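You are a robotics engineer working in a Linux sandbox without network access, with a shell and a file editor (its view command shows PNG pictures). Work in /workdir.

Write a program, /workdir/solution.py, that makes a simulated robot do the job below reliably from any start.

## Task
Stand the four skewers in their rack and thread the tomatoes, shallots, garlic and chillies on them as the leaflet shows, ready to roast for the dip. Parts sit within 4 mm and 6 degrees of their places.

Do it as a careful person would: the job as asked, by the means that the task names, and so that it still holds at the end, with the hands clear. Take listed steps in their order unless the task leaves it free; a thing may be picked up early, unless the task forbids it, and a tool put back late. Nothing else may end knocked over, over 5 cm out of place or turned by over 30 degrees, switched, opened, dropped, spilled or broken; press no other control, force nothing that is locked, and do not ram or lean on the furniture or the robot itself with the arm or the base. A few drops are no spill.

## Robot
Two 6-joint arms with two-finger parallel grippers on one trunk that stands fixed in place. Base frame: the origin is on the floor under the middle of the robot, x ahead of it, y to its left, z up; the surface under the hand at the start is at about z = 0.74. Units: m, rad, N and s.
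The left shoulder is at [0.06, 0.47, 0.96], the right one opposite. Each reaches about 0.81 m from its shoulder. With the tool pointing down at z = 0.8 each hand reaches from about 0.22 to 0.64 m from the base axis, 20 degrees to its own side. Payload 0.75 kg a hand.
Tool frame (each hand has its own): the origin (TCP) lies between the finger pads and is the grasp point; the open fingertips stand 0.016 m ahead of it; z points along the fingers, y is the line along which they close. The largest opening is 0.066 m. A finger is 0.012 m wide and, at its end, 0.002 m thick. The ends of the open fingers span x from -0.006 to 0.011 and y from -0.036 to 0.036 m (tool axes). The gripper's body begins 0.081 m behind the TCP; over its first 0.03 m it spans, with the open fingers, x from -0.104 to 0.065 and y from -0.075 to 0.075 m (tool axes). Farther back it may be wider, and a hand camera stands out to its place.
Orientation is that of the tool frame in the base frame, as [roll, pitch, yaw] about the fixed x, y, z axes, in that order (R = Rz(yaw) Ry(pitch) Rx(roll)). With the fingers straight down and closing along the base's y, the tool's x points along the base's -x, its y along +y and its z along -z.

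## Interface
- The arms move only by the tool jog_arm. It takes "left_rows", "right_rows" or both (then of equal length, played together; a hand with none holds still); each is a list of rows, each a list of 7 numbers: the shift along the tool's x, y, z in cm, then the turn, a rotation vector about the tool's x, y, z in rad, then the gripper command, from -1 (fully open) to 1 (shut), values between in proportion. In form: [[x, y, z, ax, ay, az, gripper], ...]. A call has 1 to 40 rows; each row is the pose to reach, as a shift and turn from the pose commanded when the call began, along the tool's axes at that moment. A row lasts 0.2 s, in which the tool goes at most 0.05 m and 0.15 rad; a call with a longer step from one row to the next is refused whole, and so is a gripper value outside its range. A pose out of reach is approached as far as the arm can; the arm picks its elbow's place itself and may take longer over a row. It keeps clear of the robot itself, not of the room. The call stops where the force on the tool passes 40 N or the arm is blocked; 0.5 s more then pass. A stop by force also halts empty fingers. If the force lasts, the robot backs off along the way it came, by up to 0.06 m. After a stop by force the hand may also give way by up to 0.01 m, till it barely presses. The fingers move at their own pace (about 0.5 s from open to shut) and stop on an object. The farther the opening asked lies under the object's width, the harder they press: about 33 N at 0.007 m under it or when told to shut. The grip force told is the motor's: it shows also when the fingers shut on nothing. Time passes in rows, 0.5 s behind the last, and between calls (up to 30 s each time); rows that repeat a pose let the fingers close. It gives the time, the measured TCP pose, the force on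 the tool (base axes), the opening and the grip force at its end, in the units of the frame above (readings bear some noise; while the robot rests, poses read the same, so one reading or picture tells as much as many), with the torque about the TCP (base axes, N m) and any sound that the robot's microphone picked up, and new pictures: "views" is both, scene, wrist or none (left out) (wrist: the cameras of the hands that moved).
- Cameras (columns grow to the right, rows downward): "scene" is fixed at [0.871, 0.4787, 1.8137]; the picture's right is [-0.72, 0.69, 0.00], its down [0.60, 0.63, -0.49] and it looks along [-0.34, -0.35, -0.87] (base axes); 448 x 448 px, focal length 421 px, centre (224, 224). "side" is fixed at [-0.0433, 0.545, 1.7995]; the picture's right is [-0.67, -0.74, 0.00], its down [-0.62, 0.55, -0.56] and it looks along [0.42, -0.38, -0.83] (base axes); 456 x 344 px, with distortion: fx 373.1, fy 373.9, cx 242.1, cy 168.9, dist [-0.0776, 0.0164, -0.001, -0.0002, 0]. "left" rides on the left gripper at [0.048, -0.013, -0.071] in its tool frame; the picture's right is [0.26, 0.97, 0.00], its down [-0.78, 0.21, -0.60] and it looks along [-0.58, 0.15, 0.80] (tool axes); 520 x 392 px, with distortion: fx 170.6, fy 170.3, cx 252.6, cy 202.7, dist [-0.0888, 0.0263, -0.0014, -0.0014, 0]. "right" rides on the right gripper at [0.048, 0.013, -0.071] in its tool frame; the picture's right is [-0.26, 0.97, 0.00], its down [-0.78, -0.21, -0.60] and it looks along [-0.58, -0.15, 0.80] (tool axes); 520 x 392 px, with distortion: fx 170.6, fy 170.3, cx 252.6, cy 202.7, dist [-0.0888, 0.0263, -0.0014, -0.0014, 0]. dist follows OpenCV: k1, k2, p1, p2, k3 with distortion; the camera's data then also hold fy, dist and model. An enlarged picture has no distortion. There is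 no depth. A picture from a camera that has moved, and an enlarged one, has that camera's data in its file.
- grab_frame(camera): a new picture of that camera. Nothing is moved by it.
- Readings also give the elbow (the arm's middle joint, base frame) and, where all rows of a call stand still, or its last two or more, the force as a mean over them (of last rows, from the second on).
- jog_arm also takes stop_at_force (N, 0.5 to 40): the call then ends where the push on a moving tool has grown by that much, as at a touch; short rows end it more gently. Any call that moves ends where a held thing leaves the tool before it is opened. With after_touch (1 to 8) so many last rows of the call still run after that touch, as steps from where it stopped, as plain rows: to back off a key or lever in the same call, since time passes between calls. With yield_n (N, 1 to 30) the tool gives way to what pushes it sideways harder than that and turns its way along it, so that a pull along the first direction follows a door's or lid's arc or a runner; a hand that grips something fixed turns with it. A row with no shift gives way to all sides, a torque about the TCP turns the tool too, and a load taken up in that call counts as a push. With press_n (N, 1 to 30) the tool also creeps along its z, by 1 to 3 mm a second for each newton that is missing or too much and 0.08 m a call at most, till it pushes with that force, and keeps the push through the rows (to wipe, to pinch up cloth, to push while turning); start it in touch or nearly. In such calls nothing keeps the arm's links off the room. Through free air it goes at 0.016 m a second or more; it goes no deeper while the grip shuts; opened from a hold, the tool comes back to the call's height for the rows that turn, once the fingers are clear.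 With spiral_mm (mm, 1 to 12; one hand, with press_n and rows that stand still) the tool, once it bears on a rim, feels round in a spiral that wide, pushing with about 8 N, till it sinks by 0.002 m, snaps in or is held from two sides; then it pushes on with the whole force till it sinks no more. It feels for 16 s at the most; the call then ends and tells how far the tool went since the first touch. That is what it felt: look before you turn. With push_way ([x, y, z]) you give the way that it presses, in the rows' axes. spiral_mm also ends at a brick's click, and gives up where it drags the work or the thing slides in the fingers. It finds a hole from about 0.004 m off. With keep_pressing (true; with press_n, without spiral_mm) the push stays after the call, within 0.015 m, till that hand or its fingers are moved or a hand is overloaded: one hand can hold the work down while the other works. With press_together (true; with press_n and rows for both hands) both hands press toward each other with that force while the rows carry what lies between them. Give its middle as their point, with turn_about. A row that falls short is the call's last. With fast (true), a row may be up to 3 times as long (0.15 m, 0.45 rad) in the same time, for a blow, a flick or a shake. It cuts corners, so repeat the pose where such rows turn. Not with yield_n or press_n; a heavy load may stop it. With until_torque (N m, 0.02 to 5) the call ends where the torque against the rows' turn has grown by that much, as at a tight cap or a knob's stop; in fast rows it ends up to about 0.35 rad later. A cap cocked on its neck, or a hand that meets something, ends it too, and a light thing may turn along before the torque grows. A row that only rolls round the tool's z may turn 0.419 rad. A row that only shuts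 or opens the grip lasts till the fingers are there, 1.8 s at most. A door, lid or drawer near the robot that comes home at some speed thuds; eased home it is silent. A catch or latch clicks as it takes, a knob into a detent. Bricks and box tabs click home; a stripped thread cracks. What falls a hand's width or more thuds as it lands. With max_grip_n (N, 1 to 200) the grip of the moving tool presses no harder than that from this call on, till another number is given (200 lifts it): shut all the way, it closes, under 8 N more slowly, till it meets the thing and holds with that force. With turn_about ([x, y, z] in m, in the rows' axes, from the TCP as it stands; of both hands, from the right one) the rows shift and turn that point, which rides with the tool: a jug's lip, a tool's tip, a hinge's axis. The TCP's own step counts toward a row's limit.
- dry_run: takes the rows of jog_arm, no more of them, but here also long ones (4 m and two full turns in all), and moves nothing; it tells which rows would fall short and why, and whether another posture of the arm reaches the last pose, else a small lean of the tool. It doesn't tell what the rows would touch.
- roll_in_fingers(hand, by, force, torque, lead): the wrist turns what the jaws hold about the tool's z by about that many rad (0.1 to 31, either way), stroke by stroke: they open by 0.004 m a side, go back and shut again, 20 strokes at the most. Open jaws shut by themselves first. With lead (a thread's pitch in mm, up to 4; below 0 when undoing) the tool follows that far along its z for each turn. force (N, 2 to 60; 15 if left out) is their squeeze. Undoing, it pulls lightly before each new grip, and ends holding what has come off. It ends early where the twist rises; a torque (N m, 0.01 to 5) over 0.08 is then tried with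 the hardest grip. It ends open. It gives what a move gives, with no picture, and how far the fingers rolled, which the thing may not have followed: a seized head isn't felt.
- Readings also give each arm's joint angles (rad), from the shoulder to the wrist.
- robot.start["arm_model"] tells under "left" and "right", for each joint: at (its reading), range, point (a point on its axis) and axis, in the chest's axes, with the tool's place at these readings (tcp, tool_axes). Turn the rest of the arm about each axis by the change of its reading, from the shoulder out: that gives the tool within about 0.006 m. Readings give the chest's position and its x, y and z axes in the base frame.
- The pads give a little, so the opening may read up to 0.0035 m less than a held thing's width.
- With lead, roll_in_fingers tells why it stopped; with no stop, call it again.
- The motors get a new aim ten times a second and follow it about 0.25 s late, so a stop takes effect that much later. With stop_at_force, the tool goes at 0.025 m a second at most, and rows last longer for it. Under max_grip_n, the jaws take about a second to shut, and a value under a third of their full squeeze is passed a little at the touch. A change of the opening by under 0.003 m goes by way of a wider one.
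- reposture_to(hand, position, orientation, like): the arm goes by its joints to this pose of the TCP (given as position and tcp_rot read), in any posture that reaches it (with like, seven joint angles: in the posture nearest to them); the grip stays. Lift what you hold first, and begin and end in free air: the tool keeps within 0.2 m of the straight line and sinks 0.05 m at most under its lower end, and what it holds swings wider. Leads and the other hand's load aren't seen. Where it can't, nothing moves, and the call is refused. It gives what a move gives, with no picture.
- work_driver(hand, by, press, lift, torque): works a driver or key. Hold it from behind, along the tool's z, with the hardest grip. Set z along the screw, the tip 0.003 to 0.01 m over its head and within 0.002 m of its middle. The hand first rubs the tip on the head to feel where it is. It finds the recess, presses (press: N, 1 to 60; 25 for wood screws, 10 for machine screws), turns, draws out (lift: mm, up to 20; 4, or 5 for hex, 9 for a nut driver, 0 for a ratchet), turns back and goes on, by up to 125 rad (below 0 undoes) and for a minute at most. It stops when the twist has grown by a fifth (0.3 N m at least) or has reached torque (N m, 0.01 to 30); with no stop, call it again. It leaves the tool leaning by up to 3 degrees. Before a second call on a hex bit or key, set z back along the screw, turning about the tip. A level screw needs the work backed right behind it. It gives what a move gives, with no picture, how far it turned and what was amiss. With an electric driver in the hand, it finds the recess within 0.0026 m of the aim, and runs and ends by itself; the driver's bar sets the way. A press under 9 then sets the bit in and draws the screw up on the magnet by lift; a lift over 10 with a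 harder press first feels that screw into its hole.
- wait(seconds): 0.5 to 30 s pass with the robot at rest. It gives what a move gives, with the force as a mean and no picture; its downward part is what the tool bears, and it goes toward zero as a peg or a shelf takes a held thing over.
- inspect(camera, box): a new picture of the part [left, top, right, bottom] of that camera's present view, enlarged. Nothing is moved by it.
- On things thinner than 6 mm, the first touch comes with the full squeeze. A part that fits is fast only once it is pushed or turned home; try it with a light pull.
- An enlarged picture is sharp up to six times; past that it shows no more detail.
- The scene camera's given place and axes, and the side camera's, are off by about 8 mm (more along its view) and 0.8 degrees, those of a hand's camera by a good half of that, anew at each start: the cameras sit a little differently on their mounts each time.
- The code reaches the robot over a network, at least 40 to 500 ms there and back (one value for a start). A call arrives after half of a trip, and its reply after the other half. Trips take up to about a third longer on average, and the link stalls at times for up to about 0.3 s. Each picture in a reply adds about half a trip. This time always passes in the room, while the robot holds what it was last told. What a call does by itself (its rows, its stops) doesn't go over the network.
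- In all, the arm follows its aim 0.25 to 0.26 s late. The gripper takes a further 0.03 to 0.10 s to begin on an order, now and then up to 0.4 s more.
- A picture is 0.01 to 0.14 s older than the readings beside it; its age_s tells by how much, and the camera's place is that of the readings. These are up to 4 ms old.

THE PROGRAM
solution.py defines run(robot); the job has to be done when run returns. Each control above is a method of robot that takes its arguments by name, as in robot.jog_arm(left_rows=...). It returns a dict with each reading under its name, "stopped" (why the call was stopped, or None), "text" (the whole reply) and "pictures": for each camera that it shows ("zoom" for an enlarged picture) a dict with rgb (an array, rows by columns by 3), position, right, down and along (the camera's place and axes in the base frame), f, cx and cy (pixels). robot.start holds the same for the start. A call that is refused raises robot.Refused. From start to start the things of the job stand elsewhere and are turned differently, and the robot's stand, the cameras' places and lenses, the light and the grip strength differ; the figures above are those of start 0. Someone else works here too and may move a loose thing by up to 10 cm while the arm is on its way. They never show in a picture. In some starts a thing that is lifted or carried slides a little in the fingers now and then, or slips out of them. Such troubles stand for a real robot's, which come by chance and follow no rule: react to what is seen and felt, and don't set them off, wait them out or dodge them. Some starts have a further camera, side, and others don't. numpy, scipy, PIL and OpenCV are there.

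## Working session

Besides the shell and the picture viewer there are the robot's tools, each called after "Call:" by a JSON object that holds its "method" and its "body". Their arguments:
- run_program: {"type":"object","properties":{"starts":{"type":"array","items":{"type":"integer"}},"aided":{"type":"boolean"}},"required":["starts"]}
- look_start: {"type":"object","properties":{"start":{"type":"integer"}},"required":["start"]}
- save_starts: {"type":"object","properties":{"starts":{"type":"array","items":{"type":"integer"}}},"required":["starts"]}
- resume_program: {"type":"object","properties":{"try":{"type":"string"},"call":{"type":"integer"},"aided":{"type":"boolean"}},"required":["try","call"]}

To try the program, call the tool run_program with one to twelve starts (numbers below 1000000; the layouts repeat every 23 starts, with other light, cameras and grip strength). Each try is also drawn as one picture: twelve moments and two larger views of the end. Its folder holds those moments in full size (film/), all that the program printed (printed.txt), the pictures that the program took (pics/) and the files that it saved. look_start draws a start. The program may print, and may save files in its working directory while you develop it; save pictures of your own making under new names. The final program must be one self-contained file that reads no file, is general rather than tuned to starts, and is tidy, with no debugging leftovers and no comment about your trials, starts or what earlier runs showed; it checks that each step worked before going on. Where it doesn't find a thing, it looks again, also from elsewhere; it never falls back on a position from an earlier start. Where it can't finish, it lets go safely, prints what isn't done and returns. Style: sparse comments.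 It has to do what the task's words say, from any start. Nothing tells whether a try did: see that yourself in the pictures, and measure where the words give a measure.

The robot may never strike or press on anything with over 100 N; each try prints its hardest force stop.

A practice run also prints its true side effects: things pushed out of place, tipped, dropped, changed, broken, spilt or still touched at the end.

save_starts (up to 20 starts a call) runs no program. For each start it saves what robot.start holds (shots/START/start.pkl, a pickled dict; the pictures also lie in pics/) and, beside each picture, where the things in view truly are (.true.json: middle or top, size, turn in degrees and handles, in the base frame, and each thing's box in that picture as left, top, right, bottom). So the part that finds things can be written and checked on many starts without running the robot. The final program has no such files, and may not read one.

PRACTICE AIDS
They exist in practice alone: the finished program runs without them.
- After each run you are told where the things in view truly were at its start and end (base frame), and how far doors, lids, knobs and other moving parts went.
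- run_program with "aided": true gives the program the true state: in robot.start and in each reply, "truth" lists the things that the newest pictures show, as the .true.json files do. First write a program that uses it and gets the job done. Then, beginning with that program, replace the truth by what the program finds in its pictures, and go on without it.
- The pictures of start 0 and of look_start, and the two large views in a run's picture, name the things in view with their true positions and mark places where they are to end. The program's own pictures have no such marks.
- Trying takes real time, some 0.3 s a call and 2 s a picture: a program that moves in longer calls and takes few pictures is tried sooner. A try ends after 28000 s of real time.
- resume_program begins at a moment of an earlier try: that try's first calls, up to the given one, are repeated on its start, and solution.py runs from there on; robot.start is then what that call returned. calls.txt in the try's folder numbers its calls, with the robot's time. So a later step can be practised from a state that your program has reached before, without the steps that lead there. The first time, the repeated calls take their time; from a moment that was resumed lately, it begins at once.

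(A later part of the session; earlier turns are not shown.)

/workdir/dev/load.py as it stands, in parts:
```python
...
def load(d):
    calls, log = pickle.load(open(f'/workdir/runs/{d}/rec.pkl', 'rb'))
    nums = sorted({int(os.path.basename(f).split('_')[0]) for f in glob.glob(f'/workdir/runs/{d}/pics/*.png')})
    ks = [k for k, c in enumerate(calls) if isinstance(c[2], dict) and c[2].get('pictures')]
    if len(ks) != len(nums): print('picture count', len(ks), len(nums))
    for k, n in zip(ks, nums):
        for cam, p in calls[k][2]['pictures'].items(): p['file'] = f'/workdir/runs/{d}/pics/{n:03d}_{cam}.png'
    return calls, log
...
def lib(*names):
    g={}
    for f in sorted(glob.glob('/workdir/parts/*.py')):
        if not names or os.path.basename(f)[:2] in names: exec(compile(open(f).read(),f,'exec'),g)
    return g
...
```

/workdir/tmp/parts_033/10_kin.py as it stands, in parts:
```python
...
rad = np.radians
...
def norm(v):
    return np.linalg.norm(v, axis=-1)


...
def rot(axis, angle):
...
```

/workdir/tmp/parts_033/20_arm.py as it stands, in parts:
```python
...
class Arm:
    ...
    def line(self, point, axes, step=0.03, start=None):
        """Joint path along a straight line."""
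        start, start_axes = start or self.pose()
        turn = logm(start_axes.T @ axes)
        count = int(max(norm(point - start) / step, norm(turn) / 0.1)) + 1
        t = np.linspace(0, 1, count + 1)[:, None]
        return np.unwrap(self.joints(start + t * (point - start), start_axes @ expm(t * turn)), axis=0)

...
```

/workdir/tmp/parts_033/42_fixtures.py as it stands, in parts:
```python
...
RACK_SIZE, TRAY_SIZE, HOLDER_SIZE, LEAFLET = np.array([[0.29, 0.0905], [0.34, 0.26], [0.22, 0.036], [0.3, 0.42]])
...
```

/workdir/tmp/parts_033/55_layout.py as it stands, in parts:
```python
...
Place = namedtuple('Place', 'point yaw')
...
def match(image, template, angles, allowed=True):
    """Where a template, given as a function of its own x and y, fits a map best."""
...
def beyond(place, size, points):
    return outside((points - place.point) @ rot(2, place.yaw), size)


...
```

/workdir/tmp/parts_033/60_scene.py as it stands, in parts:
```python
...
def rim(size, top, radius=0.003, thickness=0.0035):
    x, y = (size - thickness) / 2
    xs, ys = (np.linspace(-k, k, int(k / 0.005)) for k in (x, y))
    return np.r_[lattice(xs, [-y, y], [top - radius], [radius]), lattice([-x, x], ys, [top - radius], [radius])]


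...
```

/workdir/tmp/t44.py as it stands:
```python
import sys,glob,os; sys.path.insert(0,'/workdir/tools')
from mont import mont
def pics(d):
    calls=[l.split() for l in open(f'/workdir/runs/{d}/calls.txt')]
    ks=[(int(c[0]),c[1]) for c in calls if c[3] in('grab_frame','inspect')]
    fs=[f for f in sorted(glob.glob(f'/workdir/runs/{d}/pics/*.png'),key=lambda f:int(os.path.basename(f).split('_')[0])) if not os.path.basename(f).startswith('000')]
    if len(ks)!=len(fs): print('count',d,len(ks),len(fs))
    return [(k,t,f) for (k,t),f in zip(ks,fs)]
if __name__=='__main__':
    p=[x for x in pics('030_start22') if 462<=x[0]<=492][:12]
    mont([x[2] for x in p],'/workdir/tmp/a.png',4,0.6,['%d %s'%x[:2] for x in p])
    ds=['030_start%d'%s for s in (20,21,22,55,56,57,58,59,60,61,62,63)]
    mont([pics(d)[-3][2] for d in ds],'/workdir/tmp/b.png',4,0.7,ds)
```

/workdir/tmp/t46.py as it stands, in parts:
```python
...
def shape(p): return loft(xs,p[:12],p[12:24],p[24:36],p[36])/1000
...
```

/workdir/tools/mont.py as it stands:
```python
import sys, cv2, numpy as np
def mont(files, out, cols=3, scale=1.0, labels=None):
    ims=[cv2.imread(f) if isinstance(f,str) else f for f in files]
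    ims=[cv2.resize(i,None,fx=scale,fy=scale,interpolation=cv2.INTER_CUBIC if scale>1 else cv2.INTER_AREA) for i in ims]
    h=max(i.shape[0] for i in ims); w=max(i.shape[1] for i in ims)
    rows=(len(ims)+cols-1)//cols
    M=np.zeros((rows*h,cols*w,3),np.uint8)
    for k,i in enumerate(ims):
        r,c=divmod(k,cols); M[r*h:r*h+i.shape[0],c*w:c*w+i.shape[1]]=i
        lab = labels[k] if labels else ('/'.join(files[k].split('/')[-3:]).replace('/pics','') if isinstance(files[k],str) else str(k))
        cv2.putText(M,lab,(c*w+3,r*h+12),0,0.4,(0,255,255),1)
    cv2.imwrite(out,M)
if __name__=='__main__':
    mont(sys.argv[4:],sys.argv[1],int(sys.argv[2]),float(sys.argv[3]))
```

View /workdir/tmp/a.png

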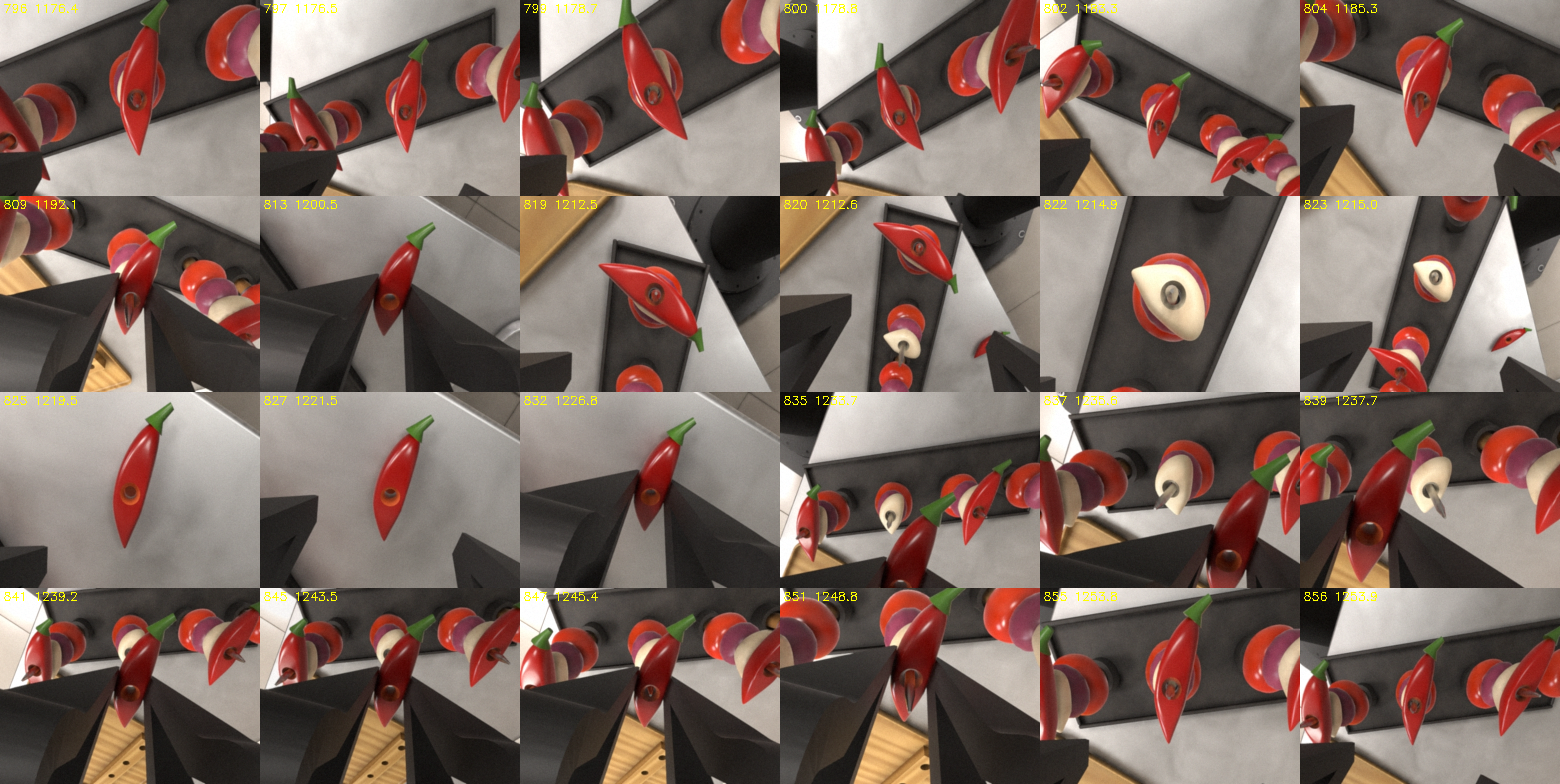

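View /workdir/tmp/b.png

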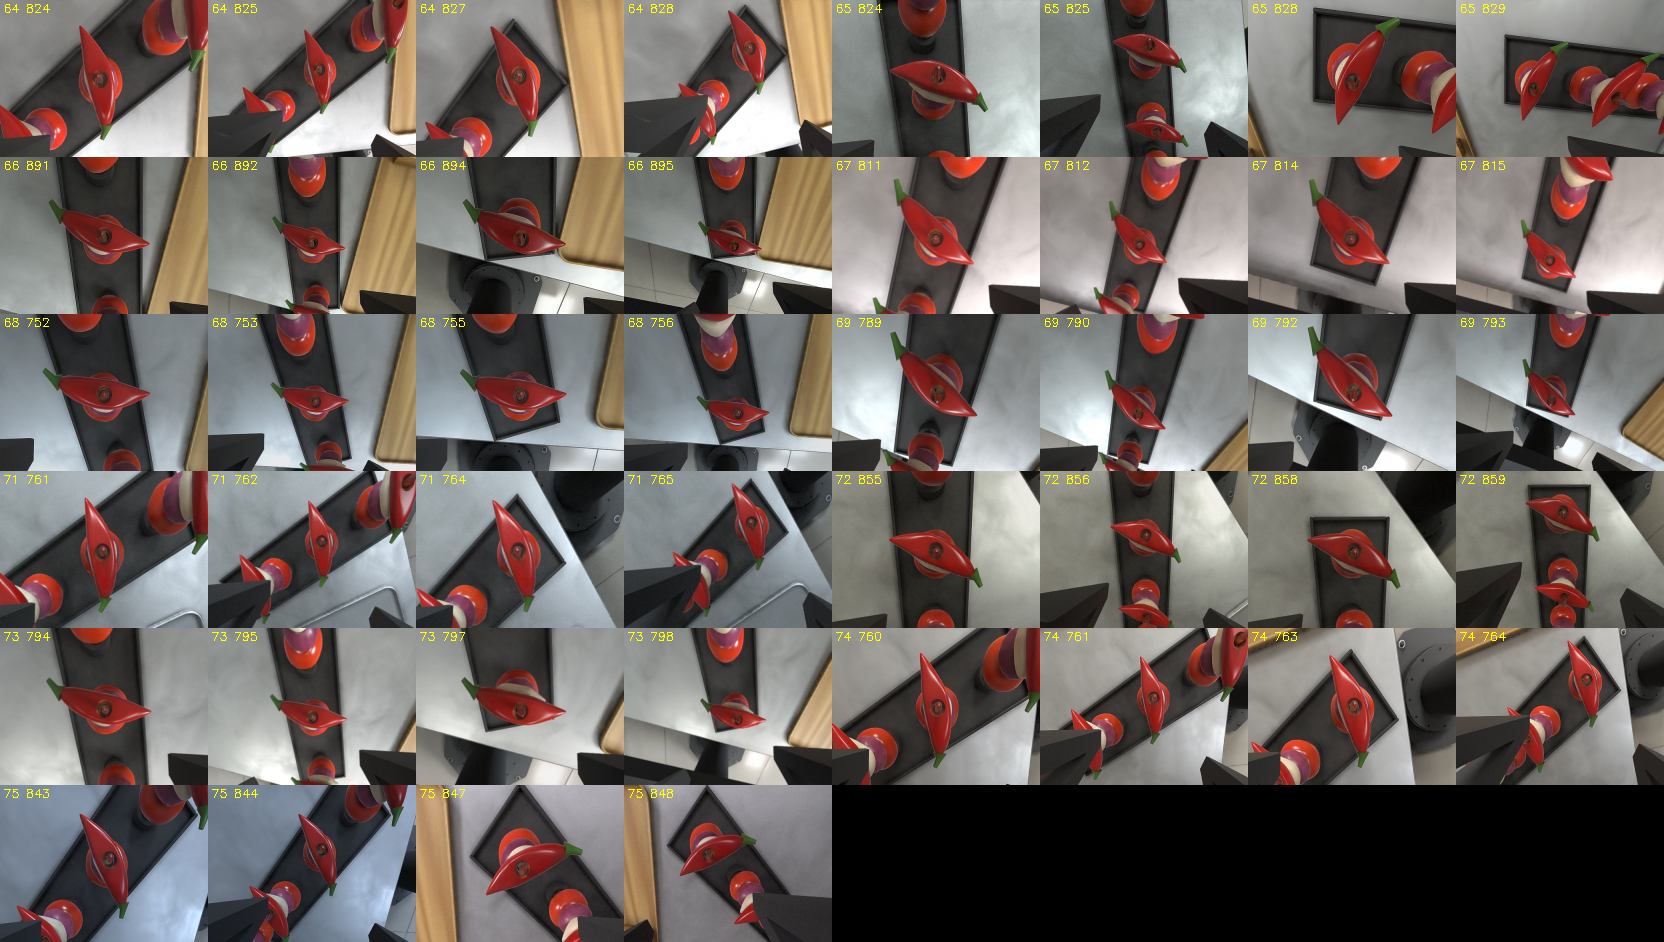

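```bash
cd /workdir; cat > tmp/t56.py <<'E'
import sys; sys.path.insert(0,'/workdir/tmp'); sys.path.insert(0,'/workdir/tools')
from t44 import pics
from mont import mont
fs=[];ls=[]
for s in range(64,76):
    p=pics('033_start%d'%s)
    for x in ([p[-8],p[-6]] if s!=70 else [p[-28],p[-26]]): fs.append(x[2]); ls.append('%d %s'%(s,x[0]))
    calls=[l.split() for l in open(f'/workdir/runs/033_start{s}/calls.txt')]
    g=[int(c[0]) for c in calls if c[3]=='grab_frame']
    print(s,len(g),g[29:],sorted({c[3] for c in calls}))
mont(fs,'/workdir/tmp/b.png',8,0.4,ls)
E
python tmp/t56.py; grep -n "\.look()" parts/*.py
```

```text
64 39 [143, 153, 155, 157, 168, 170, 183, 211, 236, 262] ['grab_frame', 'inspect', 'jog_arm', 'reposture_to']
65 36 [72, 83, 85, 97, 122, 146, 170] ['grab_frame', 'inspect', 'jog_arm', 'reposture_to']
66 71 [73, 83, 85, 87, 98, 100, 102, 114, 116, 125, 127, 129, 131, 133, 135, 137, 139, 141, 143, 145, 147, 149, 151, 153, 156, 158, 160, 162, 164, 166, 168, 170, 172, 174, 176, 178, 180, 182, 194, 221, 247, 273] ['grab_frame', 'inspect', 'jog_arm', 'reposture_to']
67 37 [91, 101, 103, 117, 142, 168, 193, 285] ['grab_frame', 'inspect', 'jog_arm', 'reposture_to']
68 37 [90, 100, 102, 114, 139, 164, 188, 208] ['grab_frame', 'inspect', 'jog_arm', 'reposture_to']
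69 40 [73, 83, 85, 87, 98, 100, 112, 140, 165, 189, 211] ['grab_frame', 'inspect', 'jog_arm', 'reposture_to']
70 36 [89, 99, 101, 117, 145, 173, 198] ['grab_frame', 'inspect', 'jog_arm', 'reposture_to']
71 36 [73, 85, 87, 101, 132, 159, 186] ['grab_frame', 'inspect', 'jog_arm', 'reposture_to']
72 36 [72, 82, 84, 95, 123, 150, 174] ['grab_frame', 'inspect', 'jog_arm', 'reposture_to']
73 39 [93, 97, 99, 123, 133, 135, 146, 179, 204, 230] ['grab_frame', 'inspect', 'jog_arm', 'reposture_to']
74 37 [89, 99, 101, 113, 140, 164, 190, 277] ['grab_frame', 'inspect', 'jog_arm', 'reposture_to']
75 36 [107, 118, 120, 131, 156, 180, 205] ['grab_frame', 'inspect', 'jog_arm', 'reposture_to']
parts/80_job.py:83:            views.append(arm.look())
parts/80_job.py:174:            seen = [ground(s) for s in self.strays(arm.look(), [thing.kind])]
parts/80_job.py:187:            views.append(arm.look())
parts/80_job.py:548:        self.spot_rack([arm.look(), arm.look(scene.sockets()[socket] + 0.02 * UP, 0.12)])
parts/80_job.py:601:        self.spot_rack([arm.look()])
```

View /workdir/tmp/b.png

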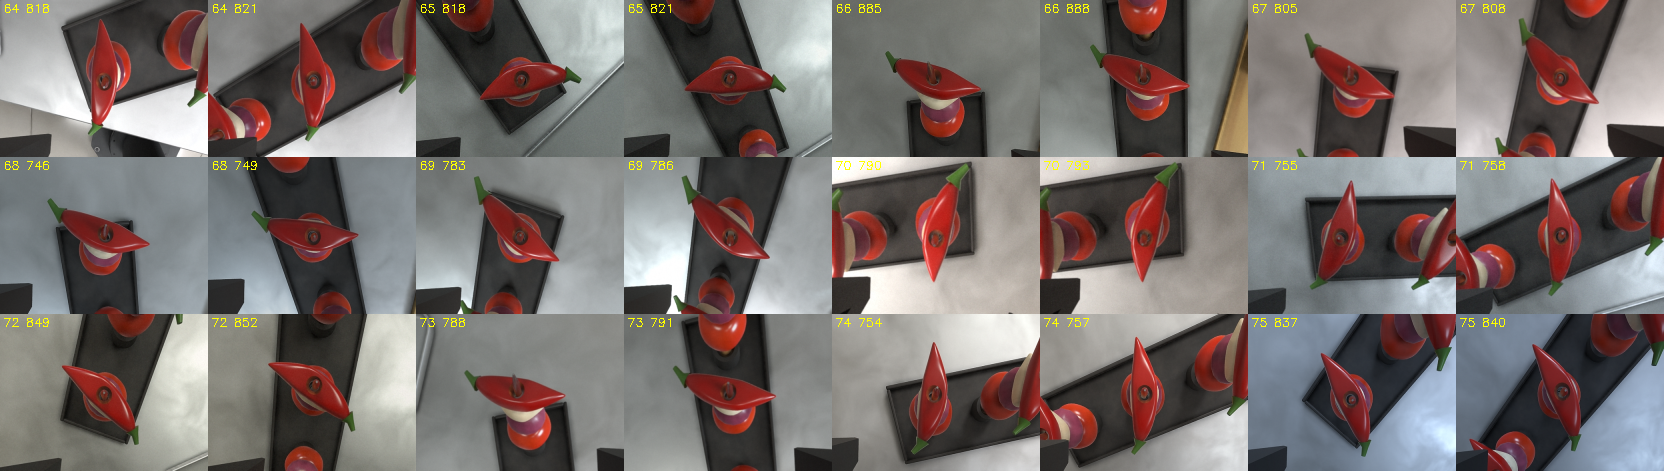

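```bash
cd /workdir; cat > tmp/t57.py <<'E'
import sys; sys.path.insert(0,'/workdir/tmp'); sys.path.insert(0,'/workdir/tools')
from t44 import pics
from mont import mont
fs=[];ls=[]
for s,k,a,b in [(66,125,5,2),(67,285,3,4),(68,208,3,4),(69,211,3,4),(74,277,3,4),(73,93,3,4)]:
    p=pics('033_start%d'%s); i=[x[0] for x in p].index(k)
    for x in p[i-a:i+b]: fs.append(x[2]); ls.append('%d %s'%(s,x[0]))
mont(fs,'/workdir/tmp/b.png',7,0.45,ls)
E
python tmp/t57.py; sed -n 575,612p parts/80_job.py
```

```text
        arm.move(*self.tool_for(arm, tip + (kind.half + 0.014) * UP, yaw), step=0.012)
        self.aim(arm, -kind.half, tip + 0.007 * UP, yaw, 0.0015)
        self.enter(arm, tip[2] + kind.half - 0.014)
        self.seat(arm, socket, yaw, foot)

    def seat(self, arm, socket, yaw, foot=None):
        """Slides the load down its skewer, which that also sets upright."""
        piece = arm.load
        goal = self.goal(piece.kind, socket, foot)
        piece.socket = socket
        pose = self.tool_for(arm, goal.point, yaw)
        pose = lifted(pose, shortfall(goal, pose))
        arm.move(*lifted(pose, 0.005), step=0.01)
        arm.settle(lifted(pose, 0.004), 0.0012, 0.004, arm.hold.point, tries=3)
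        left = arm.lower(pose)
        self.check_pierced(arm, goal.skewer)
        note('  down', shortfall(goal, self.tool_for(arm, goal.point, yaw)) * 1000, (arm.pose().point - pose.point) * 1000, np.degrees(logm(arm.pose().axes @ pose.axes.T)))  # dev
        if left > 0.006:
            raise Trouble('the %s did not slide down' % piece.kind.name)
        self.release(arm)
        piece.pose = upright((goal.point, yaw))
        self.review(arm, socket)

    def draw_rack(self, drag):
        scene, arm, grip = self.scene, drag.arm, drag.grip
        self.travel(arm, lifted(carry(upright(scene.rack), grip), HOVER + 0.02), 0.05)
        self.spot_rack([arm.look()])
        if norm(scene.rack.point - drag.way[0].point) > 0.01 or abs(scene.rack.yaw - drag.way[0].yaw) > 0.1:
            return
        pose = carry(upright(scene.rack), grip)
        arm.move(*lifted(pose, 0.03))
        arm.settle(lifted(pose, 0.03), 0.002, 0.006, tries=3)
        arm.lower(pose)
        self.rack_seen = False
        arm.set_opening(0, max_grip_n=200)
        note('  rack grip', arm.side, grip.point, arm.width * 1000)  # dev
        if not 0.022 < arm.width < 0.032:
            raise Trouble('the fingers missed the rack')
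```

View /workdir/tmp/b.png

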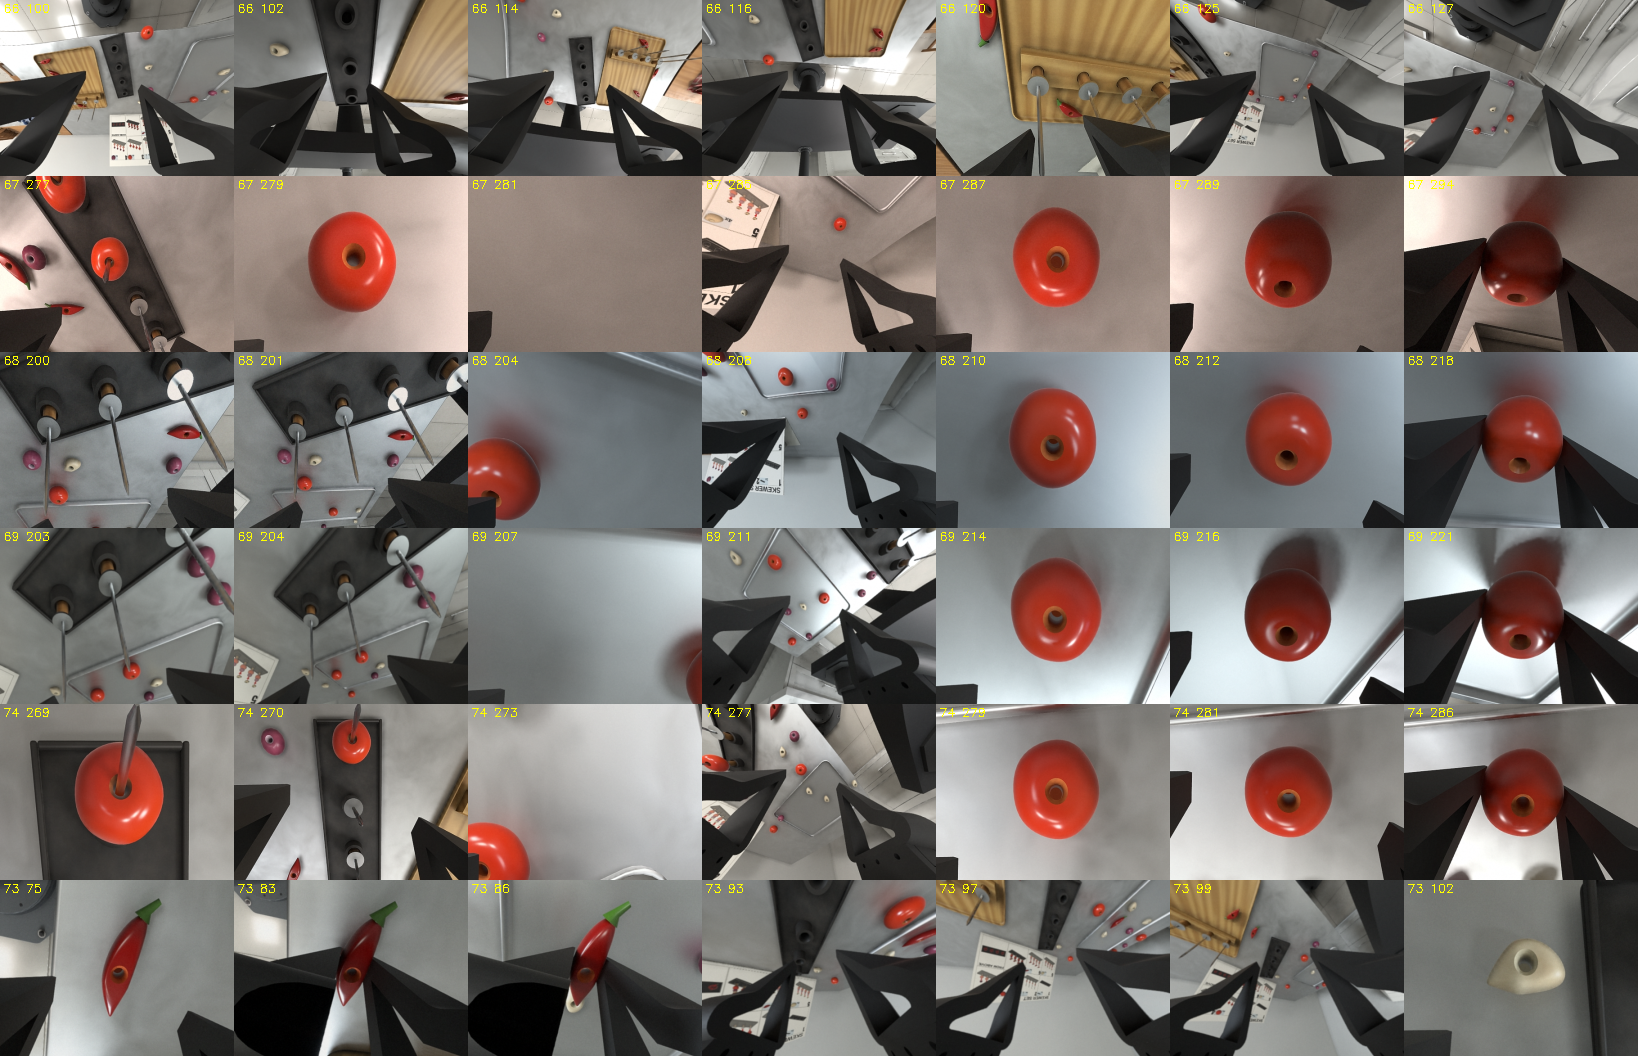

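```bash
cd /workdir; cat > tmp/t58.py <<'E'
import sys,glob; sys.path.insert(0,'/workdir/tmp'); sys.path.insert(0,'/workdir/tools')
from t44 import pics
from mont import mont
p=pics('033_start66')
fs=[x[2] for x in p if 73<=x[0]<=120]; ls=['%d %s'%x[:2] for x in p if 73<=x[0]<=120]
fm=sorted(glob.glob('/workdir/runs/033_start66/film/*.png'))
fs+= [fm[0],fm[2],fm[3],fm[4],fm[-1]]; ls+=[f.split('/')[-1] for f in fs[len(ls):]]
mont(fs,'/workdir/tmp/b.png',4,0.75,ls)
E
python tmp/t58.py
```

```text
(no output)
```

View /workdir/tmp/b.png

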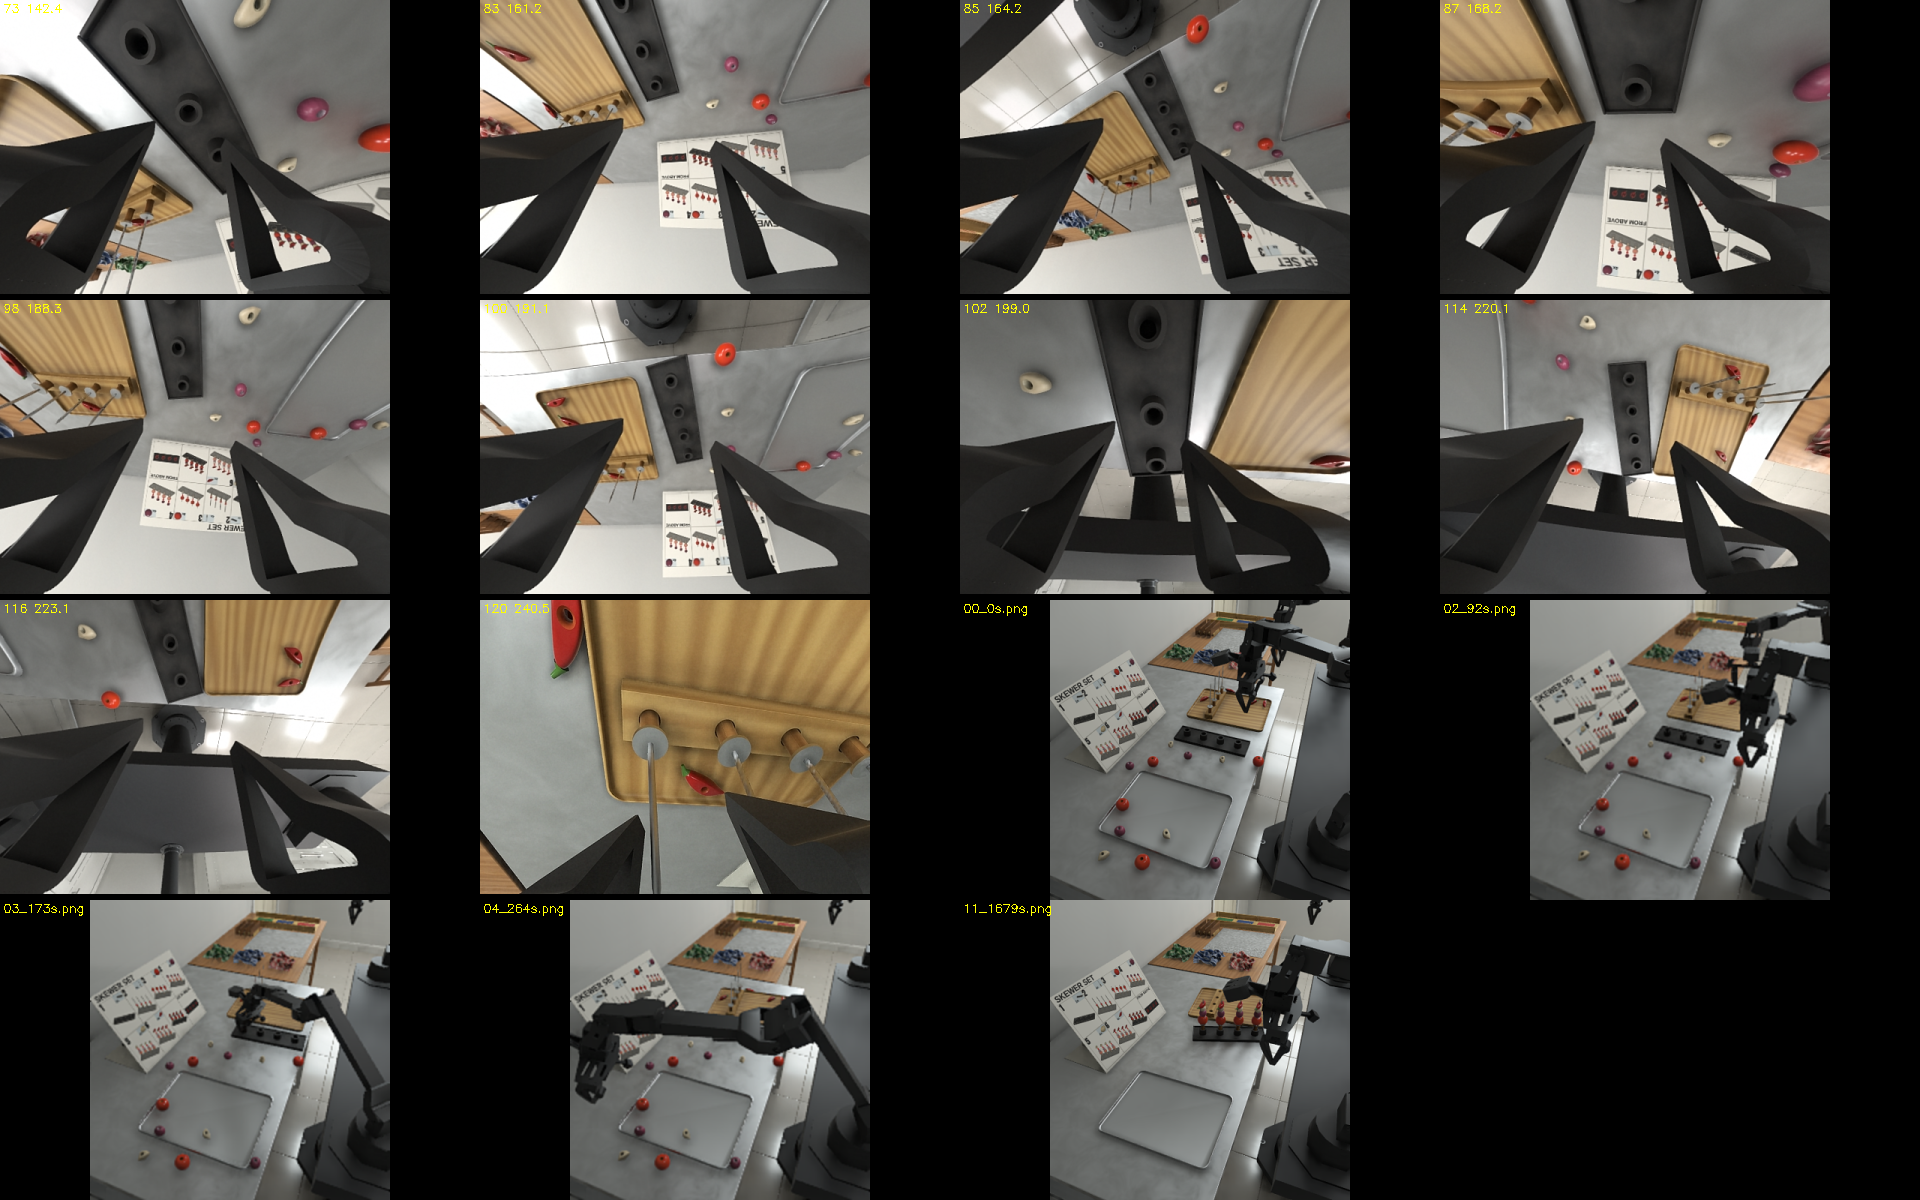

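```bash
cd /workdir; python - <<'E'
import cv2,glob,sys
sys.path.insert(0,'tools')
from mont import mont
fm=sorted(glob.glob('runs/033_start66/film/*.png'))
ims=[cv2.imread(f) for f in fm]; print(ims[0].shape)
h=ims[0].shape[0]; x0=(ims[0].shape[1]-h)//2
c=[cv2.resize(ims[k][100:220,x0+170:x0+330],None,fx=3,fy=3,interpolation=cv2.INTER_CUBIC) for k in (0,1,2,3,4,5,8,9,11)]
for im in c:
    for x in range(0,480,60): cv2.line(im,(x,0),(x,360),(255,255,0),1)
    for y in range(0,360,60): cv2.line(im,(0,y),(480,y),(255,255,0),1)
mont(c,'tmp/b.png',3,1.0,[fm[k].split('/')[-1] for k in (0,1,2,3,4,5,8,9,11)])
E
```

```text
(400, 640, 3)
```

View /workdir/tmp/b.png

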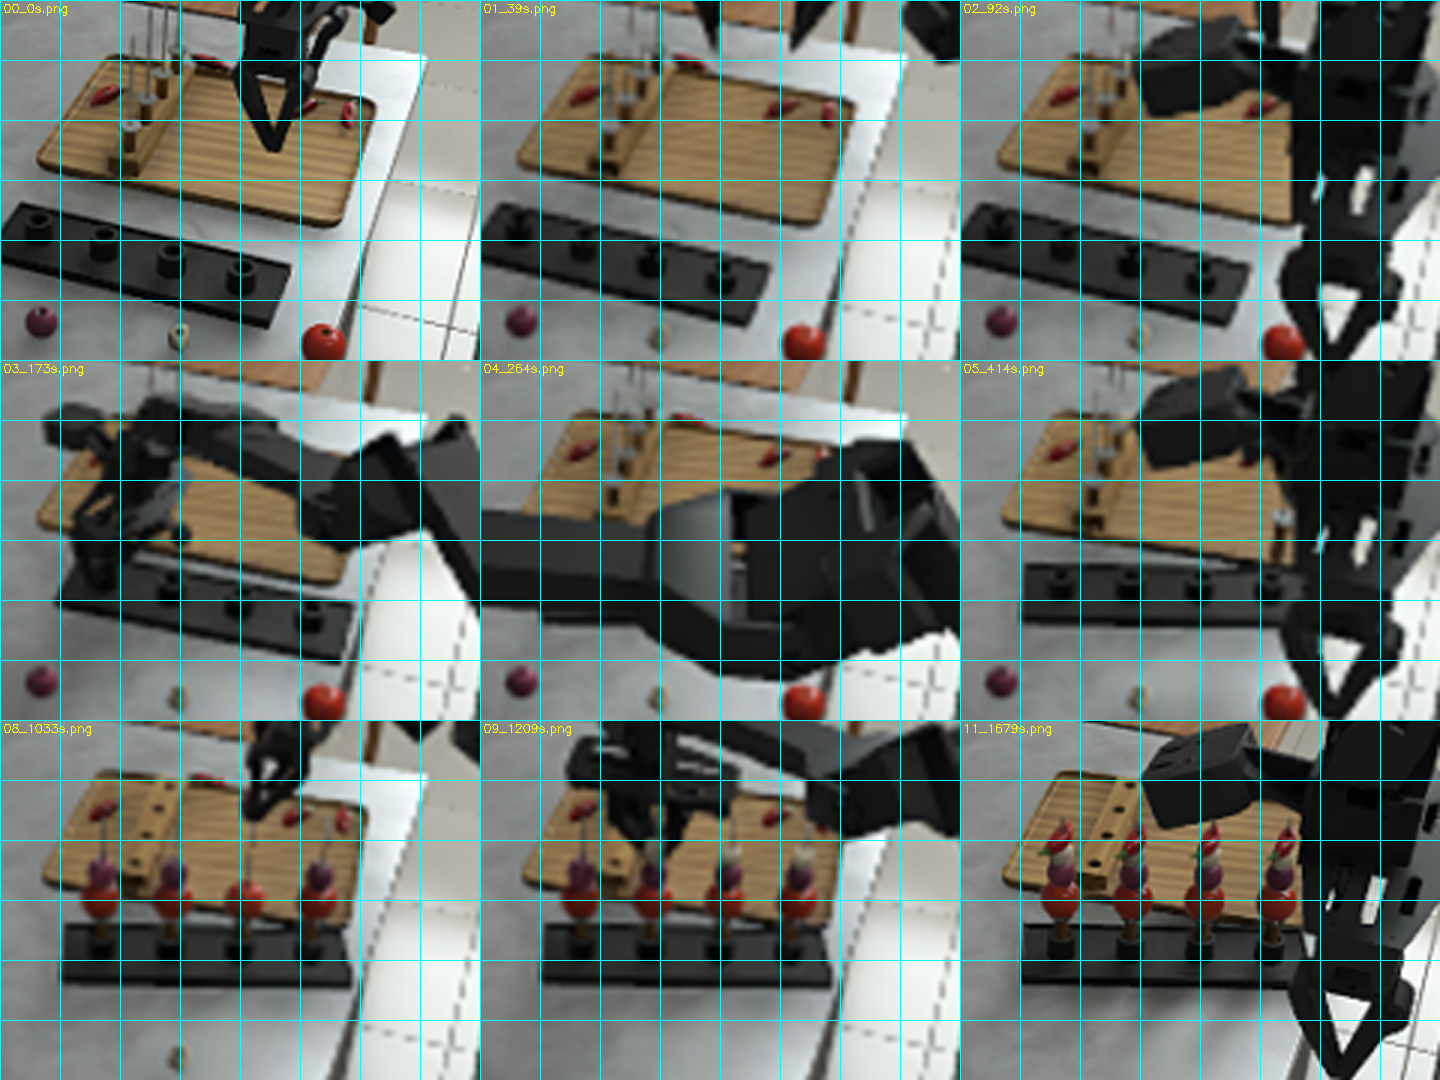

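```bash
cd /workdir; sed -n 598,640p parts/80_job.py; grep -n "choose_drag" -B8 -A22 parts/80_job.py | sed -n 1,70p; for d in runs/019_* runs/022_* runs/024_*; do echo -n "$(basename $d): "; grep -h "drawn" $d/log.txt | sed 's/.*drawn//' | tr '\n' ' '; echo; done | cut -c1-170
```

```text
    def draw_rack(self, drag):
        scene, arm, grip = self.scene, drag.arm, drag.grip
        self.travel(arm, lifted(carry(upright(scene.rack), grip), HOVER + 0.02), 0.05)
        self.spot_rack([arm.look()])
        if norm(scene.rack.point - drag.way[0].point) > 0.01 or abs(scene.rack.yaw - drag.way[0].yaw) > 0.1:
            return
        pose = carry(upright(scene.rack), grip)
        arm.move(*lifted(pose, 0.03))
        arm.settle(lifted(pose, 0.03), 0.002, 0.006, tries=3)
        arm.lower(pose)
        self.rack_seen = False
        arm.set_opening(0, max_grip_n=200)
        note('  rack grip', arm.side, grip.point, arm.width * 1000)  # dev
        if not 0.022 < arm.width < 0.032:
            raise Trouble('the fingers missed the rack')
        way = np.array([arm.joints(*carry(upright(place), grip)) for place in drag.way])
        try:
            arm.follow(np.linspace(way[:-1], way[1:], 3)[1:].swapaxes(0, 1).reshape(-1, 6))
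            arm.follow([2 * way[-1] - arm.q])
        finally:
            point, axes = carry(arm.pose(), invert(grip))
            scene.shift_rack(Place(point, yaw_of(axes)))
        note('  drawn', (arm.pose().point - arm.pose(way[-1]).point) * 1000)  # dev
        self.release(arm)


class Job(Cook):
    """The steps of the leaflet, in their order."""

    def __init__(self, robot):
        super().__init__(robot)
        self.refusal = robot.Refused
        self.errand = self.good_rack = None
        self.searches = 0
        self.unchecked, self.finished = set(), False

    def fetch(self, thing, socket, keep_off=()):
        """Takes up a thing for a socket or, with no socket, to clear the rack's way."""
        thing.fetches += 1
        goal = None if socket is None else self.goal(thing.kind, socket)
        grip = choose_grip(self.scene, self.arms, thing, goal, keep_off)
        note(thing.kind.name, thing.point, socket, grip.arm.side, np.degrees(np.arccos(-(thing.pose.axes @ grip.pose.axes)[2, 2])), grip.use, grip.sweep, grip.cost, grip.arm.reply['clock'])  # dev
        self.errand = Errand(socket, grip.cost + 6 if grip.use is DIRECT else 0, keep_off, thing.next_up())
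723-        best = costs[rows, columns].argmin()
724-        return things[rows[best]], sockets[columns[best]]
725-
726-    def place_rack(self):
727-        """One step towards a rack that both arms can work at; False if it stands well."""
728-        rack, good = self.scene.rack, self.good_rack
729-        if good and norm(rack.point - good.point) + 0.1 * abs(rack.yaw - good.yaw) < 0.012:
730-            return False
731:        drag = choose_drag(self.scene, self.arms)
732-        if not drag:
733-            self.good_rack = rack
734-            return False
735-        note('rack', rack.point, np.degrees(rack.yaw), drag.way[-1].point, np.degrees(drag.way[-1].yaw), len(drag.blocking))  # dev
736-        if drag.blocking:
737-            self.fetch(drag.blocking[0], None, drag.way)
738-        else:
739-            self.draw_rack(drag)
740-        return True
741-
742-    def advance(self):
743-        """Does the next thing that is due; False when nothing is."""
744-        scene = self.scene
745-        lost = [t for t in scene.things if t.lost]
746-        askew = [t for t in scene.mounted() if t.askew and t.mendings < 3 and t is scene.stack(t.socket)[-1]]
747-        due = [kind for kind in (SKEWER, *KINDS) if self.open_sockets(kind)]
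748-        at_hand = [kind for kind in due if self.candidates(kind)]
749-        if not self.scene_seen:
750-            self.take_stock()
751-        elif not self.rack_seen:
752-            self.search_rack()
753-        elif self.active and self.active.load:
019_start10:  [-7.1 -3.0 -2.0]  [-3.2 -4.8 1.1] 
019_start11: 
019_start12:  [-8.6 -3.5 -0.4] 
019_start13:  [-5.5 4.1 -0.1] 
019_start15:  [-5.2 2.6 -1.2] 
019_start16:  [-4.2 -2.9 2.1] 
019_start2:  [-11.9 6.2 -2.7] 
019_start3:  [-6.6 -2.8 0.0] 
019_start6:  [2.6 0.3 1.5] 
019_start7:  [-0.1 -2.5 -1.1] 
019_start8:  [4.6 2.6 1.6] 
019_start9:  [4.0 -1.6 1.5] 
022_start17:  [1.4 3.3 2.5] 
022_start18:  [4.0 1.0 3.6]  [-0.0 0.6 1.8] 
022_start19:  [-1.7 4.9 1.4] 
022_start23:  [-1.6 -0.2 -0.0] 
022_start24:  [-3.7 -1.3 -0.1] 
022_start26:  [-2.4 0.4 -1.0] 
022_start27:  [-8.3 5.0 -0.7] 
022_start28:  [-2.7 1.7 -1.6] 
022_start30:  [-3.7 -3.0 -1.6] 
022_start37:  [-1.0 1.3 3.0] 
022_start38:  [-0.529 -0.0777 0.39] 
022_start39:  [-0.7 -2.3 1.8] 
024_start40:  [3.5 0.9 2.5] 
024_start41:  [1.5 0.0 1.9]  [0.4 -0.3 1.6] 
024_start42:  [-8.6 8.0 0.1] 
024_start46:  [-3.4 -0.3 -0.5]  [-4.1 -5.8 1.3] 
024_start47:  [-6.2 -0.3 -1.9] 
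024_start48:  [-1.7 -3.1 1.6] 
024_start49:  [-0.667 -0.302 0.675] 
024_start50:  [-6.1 4.1 -2.0] 
024_start51:  [1.1 2.7 -0.0] 
024_start52:  [3.4 2.0 3.4] 
024_start53:  [-8.0 -4.4 -1.8] 
024_start54:  [3.8 2.5 1.9] 
```

```bash
cd /workdir; cat > tmp/t59.py <<'E'
import sys,re; sys.path.insert(0,'/workdir/dev')
from load import *
G=lib(); globals().update({k:v for k,v in G.items() if not k.startswith('__')})
R=pickle.load(open('/workdir/tmp/t52.pkl','rb'))
edge=rim(RACK_SIZE,0,0,0)[:,:3]
for d,r in R.items():
    calls,log=pickle.load(open(f'/workdir/runs/{d}/rec.pkl','rb'))
    board,tray=Place(r[2],r[3]),Place(r[0],r[1])
    def gap(p,y):
        o=np.r_[p[:2],0]+edge@rot(2,-y); return min(beyond(board,TRAY_SIZE,o).min(),beyond(tray,TRAY_SIZE,o).min())*1000
    plan=None
    for l in open(f'/workdir/runs/{d}/log.txt'):
        m=re.match(r'(\d+) rack \[(.*?)\] (\S+) \[(.*?)\] (\S+) 0',l)
        if m: plan=(np.array(m[2].split(),float),float(m[3]),np.array(m[4].split(),float),float(m[5]))
        if 'rack grip' in l: grip=l.split('rack grip')[1].strip()
        if 'drawn' in l:
            k=int(l.split()[0]); T=[t for c in calls[k:k+8] if isinstance(c[2],dict) for t in c[2].get('truth',[]) if 'rack' in t['name']]
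            if not T: print(d,'no truth'); continue
            p,y=np.array(T[-1]['centre']),T[-1]['yaw']
            dy=(y-plan[3]+90)%180-90
            print(d,'len %3.0f turn %4.0f'%(norm(plan[2]-plan[0])*1000,plan[3]-plan[1]),'miss',((p-plan[2])[:2]*1000).round(),'%4.0f'%dy,'gap start %.0f plan %.0f real %.0f'%(gap(plan[0],rad(plan[1])),gap(plan[2],rad(plan[3])),gap(p,rad(y))),grip[:16])
E
python tmp/t59.py
```

```text
019_start6 len  80 turn  -40 miss [-7. 10.]    9 gap start 46 plan 18 real 21 right [0.105 1.0
019_start8 len  92 turn   28 miss [4. 3.]    1 gap start 44 plan 14 real 17 left [-0.032 0 0
019_start13 len  69 turn  -21 miss [-5.  4.]   -2 gap start 48 plan 14 real 10 right [0.0349 1.
022_start37 len  52 turn  -16 miss [-9. -1.]    2 gap start 47 plan 25 real 26 right [0.0335 0.
019_start2 len 119 turn   22 miss [-16.  -2.]   -6 gap start 94 plan 40 real 56 right [-0.0336 0
019_start3 len 142 turn  -29 miss [-17.  -0.]   10 gap start 22 plan 19 real 16 left [0.0351 6.3
019_start7 len  77 turn   23 miss [-2. -1.]   -2 gap start 113 plan 3 real 5 left [0.0335 0.0
019_start9 len  64 turn  -19 miss [5. 2.]    5 gap start 16 plan 8 real 11 right [0.0349 -1
019_start10 len 138 turn   29 miss [-7. -4.]    0 gap start 112 plan 13 real 13 left [0.105 7.79
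019_start10 len  29 turn   26 miss [-16.   7.]   -9 gap start 13 plan 6 real 18 left [-0.104 -0.
019_start12 len 122 turn  -27 miss [-3. -3.]    3 gap start 45 plan 25 real 20 left [0.0351 5.3
019_start15 len  80 turn  -25 miss [-16.   4.]    9 gap start 32 plan 39 real 28 right [0.0335 -0
019_start16 len 125 turn  -38 miss [-21.  14.]   12 gap start 50 plan 5 real 7 left [0.106 0.00
022_start17 len  54 turn   19 miss [5. 7.]   -2 gap start 49 plan 18 real 26 right [-0.104 0.
022_start18 len 115 turn   34 miss [ 0. -2.]   -9 gap start 22 plan 16 real 9 left [-0.032 -0.
022_start18 len  10 turn    7 miss [-4. -1.]   -2 gap start 9 plan 4 real 1 left [-0.102 0.0
022_start19 len  38 turn   -9 miss [0. 7.]    5 gap start 52 plan 27 real 21 right [0.0324 0.
022_start23 len 107 turn    7 miss [-1. -8.]   -5 gap start 127 plan 108 real 112 left [0.104 0.00
022_start24 len 115 turn  -51 miss [-11.   8.]    7 gap start 18 plan 5 real 2 left [0.105 5.33
022_start27 len  67 turn   16 miss [-13.  11.]   -4 gap start 83 plan 77 real 74 right [-0.034 0.
022_start28 len 105 turn   15 miss [-3.  3.]    3 gap start 38 plan 30 real 28 left [-0.0339 -0
```

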